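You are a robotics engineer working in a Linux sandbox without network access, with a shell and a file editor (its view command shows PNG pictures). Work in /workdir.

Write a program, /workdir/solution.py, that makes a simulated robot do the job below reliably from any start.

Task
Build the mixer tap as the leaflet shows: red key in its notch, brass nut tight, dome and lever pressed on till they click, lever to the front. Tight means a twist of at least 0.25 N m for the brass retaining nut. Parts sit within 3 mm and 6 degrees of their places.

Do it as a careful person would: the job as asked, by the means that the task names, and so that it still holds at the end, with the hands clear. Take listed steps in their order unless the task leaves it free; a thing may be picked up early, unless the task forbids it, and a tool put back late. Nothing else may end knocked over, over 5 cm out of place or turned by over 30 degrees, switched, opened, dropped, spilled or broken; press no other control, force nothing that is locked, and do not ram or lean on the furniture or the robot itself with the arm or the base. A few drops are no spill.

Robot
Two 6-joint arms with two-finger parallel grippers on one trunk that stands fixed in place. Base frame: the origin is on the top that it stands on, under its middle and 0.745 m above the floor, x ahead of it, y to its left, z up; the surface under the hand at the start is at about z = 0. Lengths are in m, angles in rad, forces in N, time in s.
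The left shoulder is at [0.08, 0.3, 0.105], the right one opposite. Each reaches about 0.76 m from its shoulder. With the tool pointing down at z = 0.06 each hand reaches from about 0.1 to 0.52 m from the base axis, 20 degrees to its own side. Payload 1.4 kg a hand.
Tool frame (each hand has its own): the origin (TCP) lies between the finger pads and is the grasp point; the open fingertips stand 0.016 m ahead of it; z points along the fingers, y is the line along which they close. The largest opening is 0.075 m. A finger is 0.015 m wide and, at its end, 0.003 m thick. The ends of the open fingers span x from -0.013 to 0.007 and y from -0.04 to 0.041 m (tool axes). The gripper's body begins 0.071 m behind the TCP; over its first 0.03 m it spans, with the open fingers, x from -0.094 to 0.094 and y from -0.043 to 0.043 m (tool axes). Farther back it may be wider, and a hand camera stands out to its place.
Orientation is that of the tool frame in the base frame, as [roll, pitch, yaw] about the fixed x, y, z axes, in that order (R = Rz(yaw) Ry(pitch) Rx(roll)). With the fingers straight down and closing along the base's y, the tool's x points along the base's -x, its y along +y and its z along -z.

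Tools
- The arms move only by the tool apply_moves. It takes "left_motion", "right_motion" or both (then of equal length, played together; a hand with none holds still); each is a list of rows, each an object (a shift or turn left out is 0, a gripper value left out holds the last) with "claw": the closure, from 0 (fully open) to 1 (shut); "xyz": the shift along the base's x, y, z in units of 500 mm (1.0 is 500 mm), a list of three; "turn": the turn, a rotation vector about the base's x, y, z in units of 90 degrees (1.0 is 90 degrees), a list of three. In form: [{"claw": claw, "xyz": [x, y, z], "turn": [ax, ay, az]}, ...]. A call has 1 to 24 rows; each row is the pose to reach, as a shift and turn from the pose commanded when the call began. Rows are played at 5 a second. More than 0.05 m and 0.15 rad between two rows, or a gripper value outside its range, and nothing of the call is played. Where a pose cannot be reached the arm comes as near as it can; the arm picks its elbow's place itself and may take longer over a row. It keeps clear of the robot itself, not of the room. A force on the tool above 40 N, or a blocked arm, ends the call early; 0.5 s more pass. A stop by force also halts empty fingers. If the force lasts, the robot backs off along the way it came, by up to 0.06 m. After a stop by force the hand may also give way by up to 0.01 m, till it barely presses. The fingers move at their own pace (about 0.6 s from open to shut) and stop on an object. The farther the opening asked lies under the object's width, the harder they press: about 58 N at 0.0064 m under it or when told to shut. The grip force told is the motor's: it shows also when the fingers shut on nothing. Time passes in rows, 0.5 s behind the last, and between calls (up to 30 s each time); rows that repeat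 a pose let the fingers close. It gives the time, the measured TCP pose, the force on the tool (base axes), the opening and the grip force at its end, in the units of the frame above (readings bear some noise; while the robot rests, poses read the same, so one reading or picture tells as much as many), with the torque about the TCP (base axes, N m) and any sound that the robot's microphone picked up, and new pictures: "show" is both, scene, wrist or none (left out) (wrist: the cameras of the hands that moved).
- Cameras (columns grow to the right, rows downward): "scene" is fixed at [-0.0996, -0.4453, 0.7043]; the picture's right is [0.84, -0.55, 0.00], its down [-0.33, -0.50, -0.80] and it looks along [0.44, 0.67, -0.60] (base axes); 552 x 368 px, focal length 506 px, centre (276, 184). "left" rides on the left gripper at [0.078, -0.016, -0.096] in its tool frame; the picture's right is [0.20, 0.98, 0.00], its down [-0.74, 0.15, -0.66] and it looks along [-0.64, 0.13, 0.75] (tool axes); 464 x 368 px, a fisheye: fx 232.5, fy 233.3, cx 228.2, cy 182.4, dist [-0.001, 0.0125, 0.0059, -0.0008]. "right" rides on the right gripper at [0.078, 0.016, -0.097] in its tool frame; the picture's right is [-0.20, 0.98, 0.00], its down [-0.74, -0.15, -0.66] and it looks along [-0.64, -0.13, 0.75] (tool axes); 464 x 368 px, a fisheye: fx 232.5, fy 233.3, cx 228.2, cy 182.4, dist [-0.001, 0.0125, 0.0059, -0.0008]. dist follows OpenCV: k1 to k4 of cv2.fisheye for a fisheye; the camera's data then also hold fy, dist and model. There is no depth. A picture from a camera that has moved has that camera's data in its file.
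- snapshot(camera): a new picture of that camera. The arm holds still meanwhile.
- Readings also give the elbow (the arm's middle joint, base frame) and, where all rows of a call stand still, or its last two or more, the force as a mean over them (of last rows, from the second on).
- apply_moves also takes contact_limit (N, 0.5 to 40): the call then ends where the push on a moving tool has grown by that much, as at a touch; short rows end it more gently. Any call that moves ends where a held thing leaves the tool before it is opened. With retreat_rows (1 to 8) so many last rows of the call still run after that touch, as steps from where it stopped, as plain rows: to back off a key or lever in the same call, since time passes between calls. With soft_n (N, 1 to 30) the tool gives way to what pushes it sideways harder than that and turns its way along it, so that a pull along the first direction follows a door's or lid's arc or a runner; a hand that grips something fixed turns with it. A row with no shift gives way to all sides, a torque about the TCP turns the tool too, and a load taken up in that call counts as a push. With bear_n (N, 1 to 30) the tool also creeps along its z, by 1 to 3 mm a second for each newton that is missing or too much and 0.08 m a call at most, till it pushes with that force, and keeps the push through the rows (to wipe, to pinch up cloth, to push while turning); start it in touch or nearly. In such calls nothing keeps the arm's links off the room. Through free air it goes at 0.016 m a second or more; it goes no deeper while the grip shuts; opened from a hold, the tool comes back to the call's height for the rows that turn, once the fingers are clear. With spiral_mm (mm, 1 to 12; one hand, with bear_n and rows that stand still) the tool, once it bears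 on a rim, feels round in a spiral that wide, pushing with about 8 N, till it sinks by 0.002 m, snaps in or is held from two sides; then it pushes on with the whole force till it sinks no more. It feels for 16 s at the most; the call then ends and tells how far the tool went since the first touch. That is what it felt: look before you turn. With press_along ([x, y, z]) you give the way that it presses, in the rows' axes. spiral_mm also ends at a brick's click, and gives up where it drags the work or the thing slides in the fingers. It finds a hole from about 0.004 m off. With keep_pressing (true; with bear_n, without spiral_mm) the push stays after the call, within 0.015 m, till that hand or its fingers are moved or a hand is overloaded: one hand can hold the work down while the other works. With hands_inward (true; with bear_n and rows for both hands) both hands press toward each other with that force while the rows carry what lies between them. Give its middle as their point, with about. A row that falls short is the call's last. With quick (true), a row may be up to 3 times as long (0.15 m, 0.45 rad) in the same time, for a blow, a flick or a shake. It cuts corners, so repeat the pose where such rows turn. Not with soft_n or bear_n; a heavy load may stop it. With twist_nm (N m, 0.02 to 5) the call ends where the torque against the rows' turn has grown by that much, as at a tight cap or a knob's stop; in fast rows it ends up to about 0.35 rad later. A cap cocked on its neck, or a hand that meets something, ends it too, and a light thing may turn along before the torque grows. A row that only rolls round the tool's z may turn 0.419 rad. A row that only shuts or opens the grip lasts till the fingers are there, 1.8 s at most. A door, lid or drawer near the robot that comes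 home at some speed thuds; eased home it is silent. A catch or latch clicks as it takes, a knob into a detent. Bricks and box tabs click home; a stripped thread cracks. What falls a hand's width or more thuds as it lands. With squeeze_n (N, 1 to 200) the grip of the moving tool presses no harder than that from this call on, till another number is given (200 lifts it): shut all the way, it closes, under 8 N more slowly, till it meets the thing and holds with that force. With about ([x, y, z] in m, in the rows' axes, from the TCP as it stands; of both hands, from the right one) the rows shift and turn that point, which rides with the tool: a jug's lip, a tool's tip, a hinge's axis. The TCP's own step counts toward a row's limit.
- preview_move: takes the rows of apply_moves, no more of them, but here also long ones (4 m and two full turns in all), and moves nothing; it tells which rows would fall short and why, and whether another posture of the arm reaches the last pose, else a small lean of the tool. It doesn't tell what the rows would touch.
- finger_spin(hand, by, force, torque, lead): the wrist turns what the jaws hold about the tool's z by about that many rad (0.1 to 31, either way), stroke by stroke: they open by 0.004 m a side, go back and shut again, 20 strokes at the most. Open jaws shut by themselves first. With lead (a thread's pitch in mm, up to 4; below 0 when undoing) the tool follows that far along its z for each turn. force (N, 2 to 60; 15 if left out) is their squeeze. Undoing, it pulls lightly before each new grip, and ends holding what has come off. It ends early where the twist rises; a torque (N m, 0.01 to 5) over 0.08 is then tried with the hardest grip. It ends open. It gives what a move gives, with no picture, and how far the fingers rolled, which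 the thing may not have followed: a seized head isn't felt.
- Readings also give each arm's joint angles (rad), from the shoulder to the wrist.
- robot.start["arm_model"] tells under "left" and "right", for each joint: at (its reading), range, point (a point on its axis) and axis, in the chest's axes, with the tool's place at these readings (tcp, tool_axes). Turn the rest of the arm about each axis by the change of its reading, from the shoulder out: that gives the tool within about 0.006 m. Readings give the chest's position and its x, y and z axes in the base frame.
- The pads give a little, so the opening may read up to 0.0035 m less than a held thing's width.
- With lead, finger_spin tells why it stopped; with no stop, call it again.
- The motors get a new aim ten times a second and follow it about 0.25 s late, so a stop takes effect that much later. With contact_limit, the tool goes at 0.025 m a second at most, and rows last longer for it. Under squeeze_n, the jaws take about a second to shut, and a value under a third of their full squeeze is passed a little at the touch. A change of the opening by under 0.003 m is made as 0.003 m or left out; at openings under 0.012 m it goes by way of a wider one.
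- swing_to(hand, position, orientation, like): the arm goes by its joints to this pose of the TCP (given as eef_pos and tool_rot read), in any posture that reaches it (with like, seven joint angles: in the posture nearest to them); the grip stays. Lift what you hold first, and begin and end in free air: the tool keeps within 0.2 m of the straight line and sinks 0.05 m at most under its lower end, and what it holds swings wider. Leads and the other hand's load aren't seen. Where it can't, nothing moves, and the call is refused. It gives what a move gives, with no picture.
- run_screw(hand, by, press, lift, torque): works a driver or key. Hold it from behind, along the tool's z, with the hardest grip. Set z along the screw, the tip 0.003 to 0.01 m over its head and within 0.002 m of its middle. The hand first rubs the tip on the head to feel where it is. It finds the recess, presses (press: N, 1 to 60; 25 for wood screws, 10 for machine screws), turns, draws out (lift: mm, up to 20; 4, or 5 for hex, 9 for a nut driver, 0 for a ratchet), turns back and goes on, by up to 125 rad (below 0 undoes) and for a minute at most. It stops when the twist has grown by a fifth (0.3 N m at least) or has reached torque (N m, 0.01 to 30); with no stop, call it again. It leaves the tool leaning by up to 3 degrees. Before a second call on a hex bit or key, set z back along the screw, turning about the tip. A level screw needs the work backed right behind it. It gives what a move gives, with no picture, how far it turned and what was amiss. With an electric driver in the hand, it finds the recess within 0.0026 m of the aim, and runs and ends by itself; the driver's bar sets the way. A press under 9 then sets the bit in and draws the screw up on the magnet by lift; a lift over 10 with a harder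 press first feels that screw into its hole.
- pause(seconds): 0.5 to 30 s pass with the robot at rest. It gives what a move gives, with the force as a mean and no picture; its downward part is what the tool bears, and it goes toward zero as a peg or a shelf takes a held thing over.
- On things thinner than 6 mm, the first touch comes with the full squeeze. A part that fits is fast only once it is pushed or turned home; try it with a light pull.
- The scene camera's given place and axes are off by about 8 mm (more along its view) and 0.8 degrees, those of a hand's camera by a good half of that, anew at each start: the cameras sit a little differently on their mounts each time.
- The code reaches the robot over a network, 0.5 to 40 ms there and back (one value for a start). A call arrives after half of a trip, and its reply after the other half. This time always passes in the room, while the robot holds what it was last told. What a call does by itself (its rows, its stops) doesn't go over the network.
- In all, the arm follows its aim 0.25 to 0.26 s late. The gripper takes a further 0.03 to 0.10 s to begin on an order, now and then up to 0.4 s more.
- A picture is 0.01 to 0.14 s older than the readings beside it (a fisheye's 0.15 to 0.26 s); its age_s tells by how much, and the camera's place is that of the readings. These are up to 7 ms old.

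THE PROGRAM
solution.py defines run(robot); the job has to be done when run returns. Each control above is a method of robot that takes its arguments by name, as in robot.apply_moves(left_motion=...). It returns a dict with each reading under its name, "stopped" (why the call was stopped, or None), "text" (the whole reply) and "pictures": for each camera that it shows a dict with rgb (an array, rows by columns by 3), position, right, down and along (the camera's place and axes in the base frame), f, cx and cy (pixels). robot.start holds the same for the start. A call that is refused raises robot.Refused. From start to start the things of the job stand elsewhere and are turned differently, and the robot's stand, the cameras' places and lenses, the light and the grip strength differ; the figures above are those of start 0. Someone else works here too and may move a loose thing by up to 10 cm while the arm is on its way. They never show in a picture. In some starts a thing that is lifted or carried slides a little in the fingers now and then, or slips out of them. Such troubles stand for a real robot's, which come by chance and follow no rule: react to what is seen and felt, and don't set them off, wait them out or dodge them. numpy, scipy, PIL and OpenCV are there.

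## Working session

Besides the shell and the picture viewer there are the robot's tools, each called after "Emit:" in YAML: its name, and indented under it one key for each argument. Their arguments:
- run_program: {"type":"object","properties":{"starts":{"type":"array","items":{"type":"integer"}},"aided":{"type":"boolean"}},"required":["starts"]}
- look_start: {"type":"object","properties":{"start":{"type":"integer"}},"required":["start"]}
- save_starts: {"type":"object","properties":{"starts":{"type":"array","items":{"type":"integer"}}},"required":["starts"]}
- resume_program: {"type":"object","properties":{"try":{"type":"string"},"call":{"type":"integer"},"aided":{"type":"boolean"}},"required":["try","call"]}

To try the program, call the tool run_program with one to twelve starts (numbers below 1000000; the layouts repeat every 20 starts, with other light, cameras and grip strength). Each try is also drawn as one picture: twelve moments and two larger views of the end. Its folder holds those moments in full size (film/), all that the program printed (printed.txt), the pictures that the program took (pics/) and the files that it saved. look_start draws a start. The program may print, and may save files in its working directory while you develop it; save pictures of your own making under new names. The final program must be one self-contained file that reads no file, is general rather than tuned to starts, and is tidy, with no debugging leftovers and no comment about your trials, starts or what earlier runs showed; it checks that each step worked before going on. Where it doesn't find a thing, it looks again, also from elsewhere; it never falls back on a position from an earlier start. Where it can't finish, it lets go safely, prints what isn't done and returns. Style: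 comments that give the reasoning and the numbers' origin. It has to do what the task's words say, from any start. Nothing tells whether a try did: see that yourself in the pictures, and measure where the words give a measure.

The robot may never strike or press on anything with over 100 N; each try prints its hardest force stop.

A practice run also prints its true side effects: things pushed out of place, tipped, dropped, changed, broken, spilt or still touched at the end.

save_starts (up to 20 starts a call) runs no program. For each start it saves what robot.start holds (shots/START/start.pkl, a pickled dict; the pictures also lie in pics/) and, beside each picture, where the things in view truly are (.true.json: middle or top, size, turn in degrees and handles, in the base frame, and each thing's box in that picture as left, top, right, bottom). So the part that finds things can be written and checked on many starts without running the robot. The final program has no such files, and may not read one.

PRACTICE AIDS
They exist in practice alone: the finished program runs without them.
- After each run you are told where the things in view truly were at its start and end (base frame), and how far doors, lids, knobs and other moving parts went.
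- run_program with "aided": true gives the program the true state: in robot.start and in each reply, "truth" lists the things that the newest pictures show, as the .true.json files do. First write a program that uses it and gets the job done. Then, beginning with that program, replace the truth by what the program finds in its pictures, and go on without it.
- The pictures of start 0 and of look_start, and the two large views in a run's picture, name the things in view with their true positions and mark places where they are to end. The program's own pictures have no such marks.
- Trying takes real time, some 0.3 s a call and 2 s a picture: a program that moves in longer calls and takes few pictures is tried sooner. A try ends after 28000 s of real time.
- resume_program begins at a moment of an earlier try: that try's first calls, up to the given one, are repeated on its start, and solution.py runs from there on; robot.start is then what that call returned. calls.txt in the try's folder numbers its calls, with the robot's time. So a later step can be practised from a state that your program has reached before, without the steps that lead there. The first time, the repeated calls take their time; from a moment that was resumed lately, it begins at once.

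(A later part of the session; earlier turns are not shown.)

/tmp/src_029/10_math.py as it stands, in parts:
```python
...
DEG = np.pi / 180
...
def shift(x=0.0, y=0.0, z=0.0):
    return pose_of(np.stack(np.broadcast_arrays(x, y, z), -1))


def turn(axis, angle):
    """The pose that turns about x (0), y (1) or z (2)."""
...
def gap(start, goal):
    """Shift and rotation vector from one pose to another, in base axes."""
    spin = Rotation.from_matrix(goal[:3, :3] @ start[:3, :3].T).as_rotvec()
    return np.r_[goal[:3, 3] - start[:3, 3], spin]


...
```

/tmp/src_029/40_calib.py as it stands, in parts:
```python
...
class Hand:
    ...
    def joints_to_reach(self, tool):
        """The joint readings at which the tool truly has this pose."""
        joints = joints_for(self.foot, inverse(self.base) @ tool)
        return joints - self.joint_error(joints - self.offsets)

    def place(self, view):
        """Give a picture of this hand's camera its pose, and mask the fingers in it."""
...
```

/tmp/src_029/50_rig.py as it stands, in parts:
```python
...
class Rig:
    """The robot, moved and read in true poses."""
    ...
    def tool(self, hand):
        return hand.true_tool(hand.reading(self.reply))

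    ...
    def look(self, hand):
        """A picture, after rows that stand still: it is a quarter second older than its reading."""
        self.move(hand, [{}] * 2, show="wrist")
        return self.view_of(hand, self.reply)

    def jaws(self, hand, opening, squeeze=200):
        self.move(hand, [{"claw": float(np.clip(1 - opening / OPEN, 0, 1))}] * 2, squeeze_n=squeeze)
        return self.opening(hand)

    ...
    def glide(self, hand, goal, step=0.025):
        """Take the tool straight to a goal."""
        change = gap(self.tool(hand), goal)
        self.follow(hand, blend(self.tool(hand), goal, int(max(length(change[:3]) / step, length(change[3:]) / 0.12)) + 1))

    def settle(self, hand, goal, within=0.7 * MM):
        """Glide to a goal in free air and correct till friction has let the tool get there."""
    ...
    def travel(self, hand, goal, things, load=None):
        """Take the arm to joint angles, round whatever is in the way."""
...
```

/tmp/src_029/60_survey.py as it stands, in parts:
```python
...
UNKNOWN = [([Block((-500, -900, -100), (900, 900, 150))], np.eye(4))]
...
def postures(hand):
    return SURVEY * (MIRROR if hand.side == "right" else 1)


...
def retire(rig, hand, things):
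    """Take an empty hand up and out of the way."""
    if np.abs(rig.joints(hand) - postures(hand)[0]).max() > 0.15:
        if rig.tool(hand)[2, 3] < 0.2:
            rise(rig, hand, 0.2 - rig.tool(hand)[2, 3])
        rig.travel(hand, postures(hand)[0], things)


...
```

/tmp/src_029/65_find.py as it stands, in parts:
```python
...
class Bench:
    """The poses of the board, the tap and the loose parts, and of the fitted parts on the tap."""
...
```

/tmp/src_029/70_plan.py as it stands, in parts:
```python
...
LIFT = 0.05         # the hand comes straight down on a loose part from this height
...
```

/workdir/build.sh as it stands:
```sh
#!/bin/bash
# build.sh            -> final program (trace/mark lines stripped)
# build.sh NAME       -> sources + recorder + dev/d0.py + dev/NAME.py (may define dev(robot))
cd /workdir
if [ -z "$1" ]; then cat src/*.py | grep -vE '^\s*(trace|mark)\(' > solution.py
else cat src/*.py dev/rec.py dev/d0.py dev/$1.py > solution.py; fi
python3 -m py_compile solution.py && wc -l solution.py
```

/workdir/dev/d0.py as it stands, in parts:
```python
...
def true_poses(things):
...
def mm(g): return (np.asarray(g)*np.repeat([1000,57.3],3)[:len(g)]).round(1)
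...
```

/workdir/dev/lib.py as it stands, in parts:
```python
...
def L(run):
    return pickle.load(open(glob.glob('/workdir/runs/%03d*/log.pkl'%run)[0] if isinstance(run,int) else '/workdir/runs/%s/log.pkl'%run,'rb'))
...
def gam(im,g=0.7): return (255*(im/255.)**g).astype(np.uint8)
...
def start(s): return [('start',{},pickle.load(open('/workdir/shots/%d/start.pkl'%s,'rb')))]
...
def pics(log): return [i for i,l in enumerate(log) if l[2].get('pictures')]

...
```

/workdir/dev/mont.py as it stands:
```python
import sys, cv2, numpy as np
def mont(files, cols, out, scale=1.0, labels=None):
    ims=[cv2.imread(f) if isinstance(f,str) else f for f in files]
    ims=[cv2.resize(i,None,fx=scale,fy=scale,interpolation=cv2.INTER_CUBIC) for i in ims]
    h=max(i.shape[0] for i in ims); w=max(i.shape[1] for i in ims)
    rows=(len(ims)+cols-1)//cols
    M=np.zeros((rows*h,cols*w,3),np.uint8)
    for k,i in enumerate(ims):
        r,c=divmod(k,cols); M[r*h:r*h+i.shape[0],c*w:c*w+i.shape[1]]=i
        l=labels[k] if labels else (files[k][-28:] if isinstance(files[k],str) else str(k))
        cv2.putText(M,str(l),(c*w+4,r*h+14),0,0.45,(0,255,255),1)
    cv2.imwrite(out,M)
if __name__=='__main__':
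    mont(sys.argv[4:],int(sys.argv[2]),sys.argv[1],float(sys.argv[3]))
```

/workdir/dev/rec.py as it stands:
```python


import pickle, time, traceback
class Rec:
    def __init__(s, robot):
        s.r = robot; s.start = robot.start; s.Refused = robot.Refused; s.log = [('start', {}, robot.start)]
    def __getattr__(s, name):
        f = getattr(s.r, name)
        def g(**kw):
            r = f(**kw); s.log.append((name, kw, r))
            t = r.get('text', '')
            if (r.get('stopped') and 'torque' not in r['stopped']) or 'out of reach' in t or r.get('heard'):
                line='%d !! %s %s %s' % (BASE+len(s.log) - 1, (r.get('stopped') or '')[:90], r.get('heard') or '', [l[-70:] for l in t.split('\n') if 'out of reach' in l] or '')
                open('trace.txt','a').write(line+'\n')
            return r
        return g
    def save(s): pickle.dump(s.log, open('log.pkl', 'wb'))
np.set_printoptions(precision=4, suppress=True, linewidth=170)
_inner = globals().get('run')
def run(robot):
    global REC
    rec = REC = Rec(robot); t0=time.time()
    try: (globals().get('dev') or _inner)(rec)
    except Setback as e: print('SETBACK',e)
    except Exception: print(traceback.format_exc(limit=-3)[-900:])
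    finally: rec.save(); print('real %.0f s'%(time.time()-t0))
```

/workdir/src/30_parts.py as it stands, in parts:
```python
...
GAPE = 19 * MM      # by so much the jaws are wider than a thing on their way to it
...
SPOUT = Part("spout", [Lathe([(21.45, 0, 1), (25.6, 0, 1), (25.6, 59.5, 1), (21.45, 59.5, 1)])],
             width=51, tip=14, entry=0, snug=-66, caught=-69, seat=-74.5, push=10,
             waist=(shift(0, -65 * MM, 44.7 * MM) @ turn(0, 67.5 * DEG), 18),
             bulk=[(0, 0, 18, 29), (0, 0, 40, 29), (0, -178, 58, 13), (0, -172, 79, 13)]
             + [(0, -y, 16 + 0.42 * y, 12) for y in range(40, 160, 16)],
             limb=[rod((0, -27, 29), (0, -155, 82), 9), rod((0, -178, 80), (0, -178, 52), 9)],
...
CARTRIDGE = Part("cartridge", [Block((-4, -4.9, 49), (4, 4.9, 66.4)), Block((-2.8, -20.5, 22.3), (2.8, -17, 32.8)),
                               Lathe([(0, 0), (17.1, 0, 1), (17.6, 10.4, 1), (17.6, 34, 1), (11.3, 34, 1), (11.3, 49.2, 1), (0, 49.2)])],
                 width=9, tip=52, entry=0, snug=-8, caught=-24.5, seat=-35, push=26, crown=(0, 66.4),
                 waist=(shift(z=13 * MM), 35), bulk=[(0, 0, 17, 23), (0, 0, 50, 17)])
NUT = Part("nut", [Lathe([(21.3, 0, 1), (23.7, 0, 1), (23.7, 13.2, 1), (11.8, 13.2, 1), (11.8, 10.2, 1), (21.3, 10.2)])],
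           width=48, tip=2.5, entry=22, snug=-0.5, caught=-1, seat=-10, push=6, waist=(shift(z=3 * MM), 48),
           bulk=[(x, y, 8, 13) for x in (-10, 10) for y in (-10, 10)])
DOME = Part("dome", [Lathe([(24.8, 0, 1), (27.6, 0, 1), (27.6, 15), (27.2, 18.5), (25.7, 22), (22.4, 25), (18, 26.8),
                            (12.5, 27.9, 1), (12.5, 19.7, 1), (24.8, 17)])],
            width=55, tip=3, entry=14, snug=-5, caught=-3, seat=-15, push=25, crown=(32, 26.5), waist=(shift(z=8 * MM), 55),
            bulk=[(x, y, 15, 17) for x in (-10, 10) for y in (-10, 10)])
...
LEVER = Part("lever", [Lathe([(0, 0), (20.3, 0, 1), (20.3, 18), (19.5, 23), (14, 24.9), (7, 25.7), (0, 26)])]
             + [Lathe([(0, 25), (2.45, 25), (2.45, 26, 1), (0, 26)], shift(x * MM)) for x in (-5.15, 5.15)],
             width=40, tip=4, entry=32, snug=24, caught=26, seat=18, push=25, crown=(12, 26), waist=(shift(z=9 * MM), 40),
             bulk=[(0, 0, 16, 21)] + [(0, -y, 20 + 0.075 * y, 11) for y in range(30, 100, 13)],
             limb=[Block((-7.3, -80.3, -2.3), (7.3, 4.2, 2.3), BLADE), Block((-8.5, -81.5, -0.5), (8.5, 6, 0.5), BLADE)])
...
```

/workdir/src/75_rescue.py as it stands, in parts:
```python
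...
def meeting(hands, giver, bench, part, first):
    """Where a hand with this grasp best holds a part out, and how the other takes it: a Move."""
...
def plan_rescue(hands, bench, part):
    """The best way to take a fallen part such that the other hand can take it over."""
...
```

```bash
cd /workdir; cat > dev/x3.py <<'EOF'
def dev(robot):
    rig=Rig(robot); hands=rig.hands; b=Bench(); T=true_poses(robot.start['truth']); b.board=T['board']; b.tap=T['tap']
    lie={SPOUT:shift(z=0.0256)@turn(1,90*DEG),CARTRIDGE:shift(z=0.0176)@turn(1,90*DEG),NUT:shift(z=0.0132)@turn(1,np.pi),DOME:shift(z=0.028)@turn(1,np.pi),LEVER:shift(z=0.03)@turn(1,np.pi)}
    for h in hands: retire(rig,h,UNKNOWN)
    for part in (DOME,CARTRIDGE,SPOUT,LEVER):
      try:
        b.loose={part:shift(0.3,-0.2,0.009)@lie[part]}
        m=plan_rescue(hands,b,part); mt=meeting(hands,m.hand,b,part,m.grasp); b.loose={}
        g,t=m.hand,mt.hand
        rig.jaws(g,part.waist_width); rig.jaws(t,part.gape)
        rig.travel(g,g.joints_to_reach(mt.place@m.grasp),UNKNOWN); rig.settle(g,mt.place@m.grasp)
        rig.travel(t,t.joints_to_reach(mt.place@shift(z=LIFT)@mt.grasp),UNKNOWN)
        for h in (0.02,0):
            rig.glide(t,mt.place@shift(z=h)@mt.grasp); print(part.name,h,mm(gap(rig.tool(t),mt.place@shift(z=h)@mt.grasp)),[l for l in rig.reply['text'].split('\n') if 'reach' in l])
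        rig.settle(t,mt.place@mt.grasp); rig.jaws(t,part.width); rig.look(t); robot.snapshot(camera='scene')
        print(mm(gap(rig.tool(t),mt.place@mt.grasp)))
        rig.jaws(g,part.waist_width+GAPE); rig.glide(g,rig.tool(g)@shift(z=-LIFT)); print([l for l in rig.reply['text'].split('\n') if 'reach' in l])
        rig.travel(g,postures(g)[0],UNKNOWN); rig.travel(t,postures(t)[0],UNKNOWN)
      except Setback as e: print(part.name,e); break
EOF
./build.sh x3
```

```text
2376 solution.py
```

Emit:
run_program:
  starts: [2]
  aided: true

```text
start 2: the program ran to its end; ended at 150 s after 88 calls; force stops 0; side effects: none; picture: runs/030_start2/film.png
truly, at the start (base frame, m): granite offcut with the tap body middle [0.277, 0.084, 0.078], turned 2.0 degrees; swivel spout middle [0.415, 0.421, 0.034], turned 94.0 degrees; tap cartridge middle [0.431, -0.067, 0.043], turned -99.0 degrees; brass retaining nut middle [0.405, -0.19, 0.016], turned -90.0 degrees; chrome dome middle [0.305, -0.19, 0.023], turned -90.0 degrees; tap lever middle [0.294, -0.1, 0.025], turned -90.0 degrees; tap kit board middle [0.335, 0.11, 0.032], turned -90.0 degrees; mixer tap leaflet middle [0.599, 0.114, 0.133], turned -88.0 degrees
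truly, at the end (base frame, m): granite offcut with the tap body middle [0.277, 0.084, 0.078], turned 2.0 degrees; swivel spout middle [0.415, 0.421, 0.034], turned 94.0 degrees; tap cartridge middle [0.431, -0.067, 0.043], turned -99.0 degrees; brass retaining nut middle [0.405, -0.19, 0.016], turned -90.0 degrees; chrome dome middle [0.305, -0.19, 0.023], turned -90.0 degrees; tap lever middle [0.294, -0.1, 0.025], turned -90.0 degrees; tap kit board middle [0.335, 0.11, 0.032], turned -90.0 degrees
dome 0.02 [ 2.8 -0.4  2.3 -0.1  0.1  0.5] []
dome 0 [-1.3 -4.   2.6  0.  -0.4 -0.4] []
[ 5.4  4.  -2.4 -0.2  0.3  1.5]
[]
cartridge 0.02 [ 1.4  1.3 -3.4  0.6 -0.1  0.5] []
cartridge 0 [ 0.8 -0.7  0.3 -0.1  0.1  0.2] []
[-0.6 -0.1  1.4 -0.   0.  -0.5]
[]
spout 0.02 [ 2.1  0.4 -0.1  0.4 -0.   0.5] []
spout 0 [ 0.7  2.  -0.1  0.1 -0.3  0.1] []
[-1.1 -0.2 -0.1  0.1  0.2 -0.1]
[]
lever 0.02 [ 2.3 -1.5 -1.4  0.   0.2 -0. ] []
lever 0 [ 0.1 -0.2 -2.7 -0.  -0.   0. ] []
[-0.3  0.9  1.5  0.1 -0.   0. ]
[]
real 110 s
```

```bash
cd /workdir; cat runs/030_start2/trace.txt 2>/dev/null; cat > /tmp/v.py <<'EOF'
exec(open('/workdir/dev/lib.py').read())
log=L('030_start2'); ims=[gam(p['rgb'][...,::-1]) for i in pics(log)[1:] for p in log[i][2]['pictures'].values()]
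cv2.imwrite('/workdir/viz/a.png',np.vstack([np.hstack(ims[:4]),np.hstack(ims[4:8])]))
for i in range(5,30): print(i,log[i][0],len(log[i][1].get('left_motion',log[i][1].get('right_motion',[]))),log[i][2].get('left_contact_force'),log[i][2].get('right_contact_force'),log[i][2].get('left_gripper_width'),log[i][2].get('right_gripper_width'))
EOF
python3 /tmp/v.py
```

```text
5 apply_moves 2 [0.3, 0.3, 1.0] [1.8, 0.0, 1.3] 0.0749 0.0551
6 apply_moves 2 [0.5, -0.1, 1.2] [1.4, -0.5, 0.8] 0.0749 0.0551
7 apply_moves 23 [1.5, 0.2, 1.0] [1.3, -0.9, 0.4] 0.0749 0.0551
8 apply_moves 1 [0.4, 0.4, 0.7] [2.3, -0.8, 1.4] 0.0749 0.0551
9 apply_moves 1 [1.4, 0.1, 0.6] [-1.1, -1.2, -3.2] 0.0749 0.0551
10 apply_moves 1 [0.9, 0.3, 0.3] [-0.4, -0.5, -0.4] 0.0749 0.0551
11 apply_moves 1 [1.6, 0.5, 0.6] [-0.4, 0.3, -1.4] 0.0749 0.0551
12 apply_moves 1 [2.2, 1.0, 0.4] [2.9, 0.2, 2.9] 0.0749 0.0551
13 apply_moves 24 [1.4, -0.6, 2.2] [0.0, 0.2, -0.5] 0.0749 0.0551
14 apply_moves 11 [-1.0, -0.6, 3.6] [0.0, 1.2, 0.4] 0.0749 0.0551
15 apply_moves 2 [-2.2, 3.5, -2.0] [-0.6, -0.4, 0.1] 0.0749 0.0551
16 apply_moves 1 [-3.9, 9.2, -4.6] [0.6, -4.2, 0.7] 0.0749 0.0551
17 apply_moves 1 [-2.1, 7.3, -3.4] [1.2, -5.7, 0.1] 0.0749 0.0551
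18 apply_moves 1 [-4.4, 13.1, -4.8] [-0.3, -8.0, 0.1] 0.0749 0.0551
19 apply_moves 1 [-0.2, 8.0, -3.5] [-0.5, -7.1, 0.3] 0.0749 0.0551
20 apply_moves 1 [-0.9, 7.9, -3.3] [-0.4, -6.5, 0.4] 0.0749 0.0551
21 apply_moves 1 [1.4, 7.6, -2.2] [-0.3, -6.4, 0.1] 0.0749 0.0549
22 apply_moves 2 [-1.3, 1.5, -0.5] [-1.0, -0.8, 0.0] 0.0551 0.0551
23 apply_moves 2 [-1.0, 1.2, -1.2] [-1.1, -0.4, -0.6] 0.0551 0.0551
24 snapshot 0 None None None None
25 apply_moves 2 [-0.8, 1.7, -1.3] [-0.6, -0.4, -0.7] 0.0551 0.0741
26 apply_moves 3 [-1.5, 1.7, -0.3] [-0.7, 1.2, -2.2] 0.0551 0.0741
27 apply_moves 22 [-1.3, 1.7, -0.9] [-1.1, 2.3, -2.4] 0.0551 0.0741
28 apply_moves 24 [-3.5, -1.0, -5.0] [-0.9, 0.4, -1.7] 0.0551 0.0741
29 apply_moves 9 [2.5, 1.2, 1.8] [0.2, 0.6, -1.2] 0.0551 0.0741
```

View /workdir/viz/a.png

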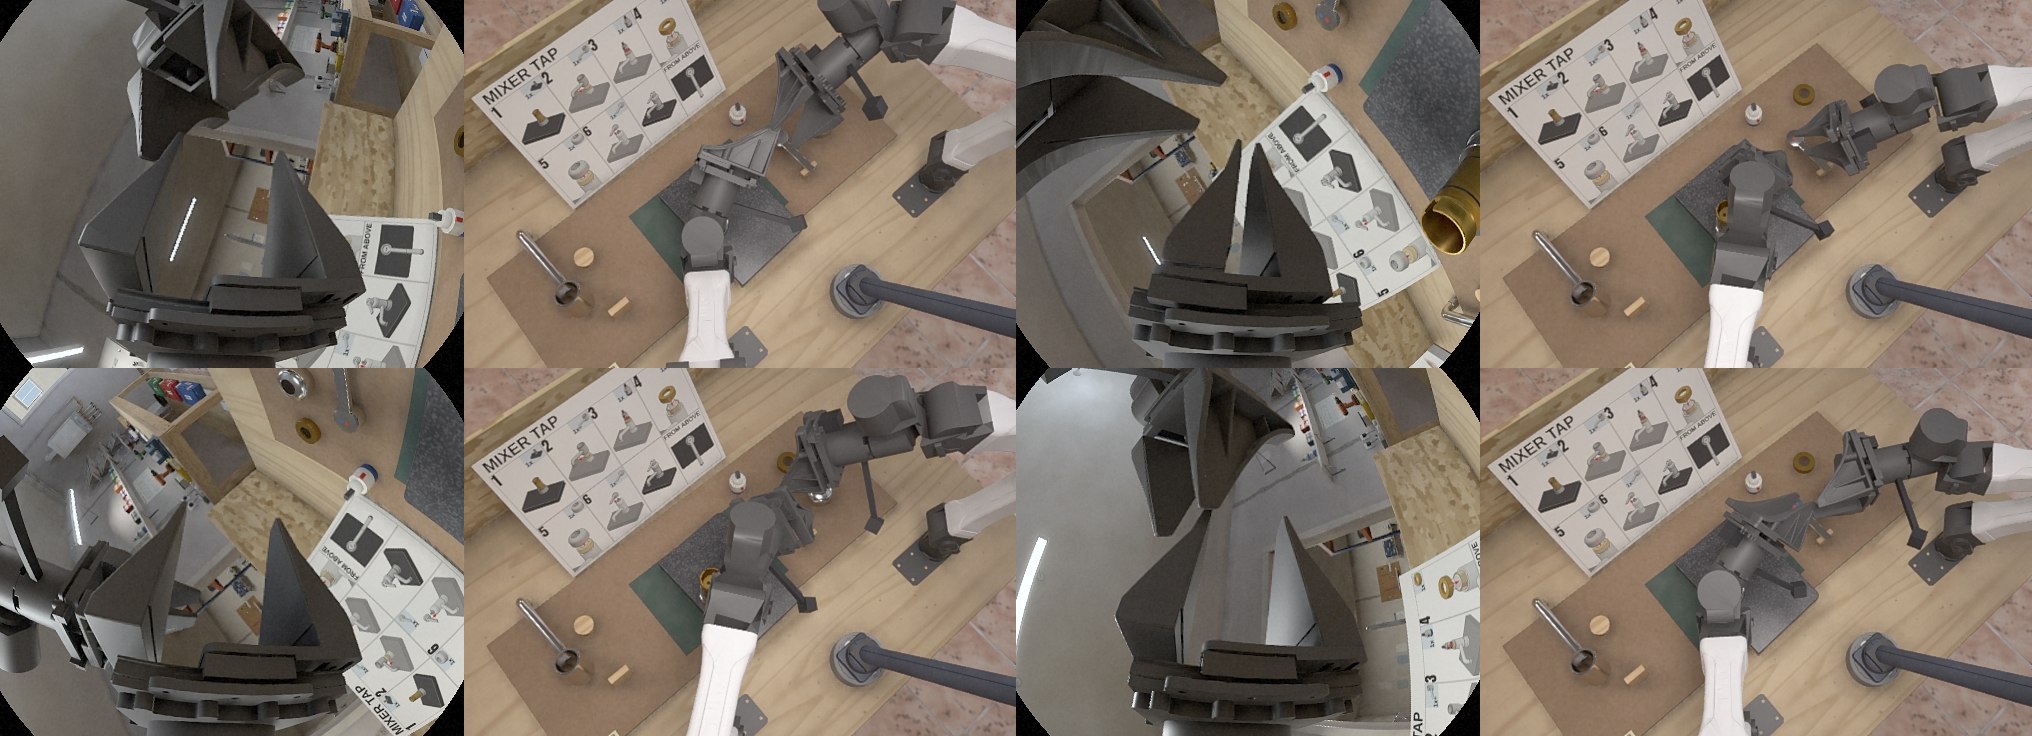

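```bash
cd /workdir; ls; wc -l src/*.py; cat build.sh
```

```text
__pycache__
build.sh
dev
pics
runs
shots
solution.py
src
start0
tr.sh
viz
   172 src/10_math.py
   327 src/20_view.py
    86 src/30_parts.py
   185 src/40_calib.py
   207 src/50_rig.py
    81 src/60_survey.py
   272 src/65_find.py
   187 src/70_plan.py
    68 src/75_rescue.py
   137 src/80_steps.py
   559 src/90_job.py
  2281 total
#!/bin/bash
# build.sh            -> final program (trace/mark lines stripped)
# build.sh NAME       -> sources + recorder + dev/d0.py + dev/NAME.py (may define dev(robot))
cd /workdir
if [ -z "$1" ]; then cat src/*.py | grep -vE '^\s*(trace|mark)\(' > solution.py
else cat src/*.py dev/rec.py dev/d0.py dev/$1.py > solution.py; fi
python3 -m py_compile solution.py && wc -l solution.py
```

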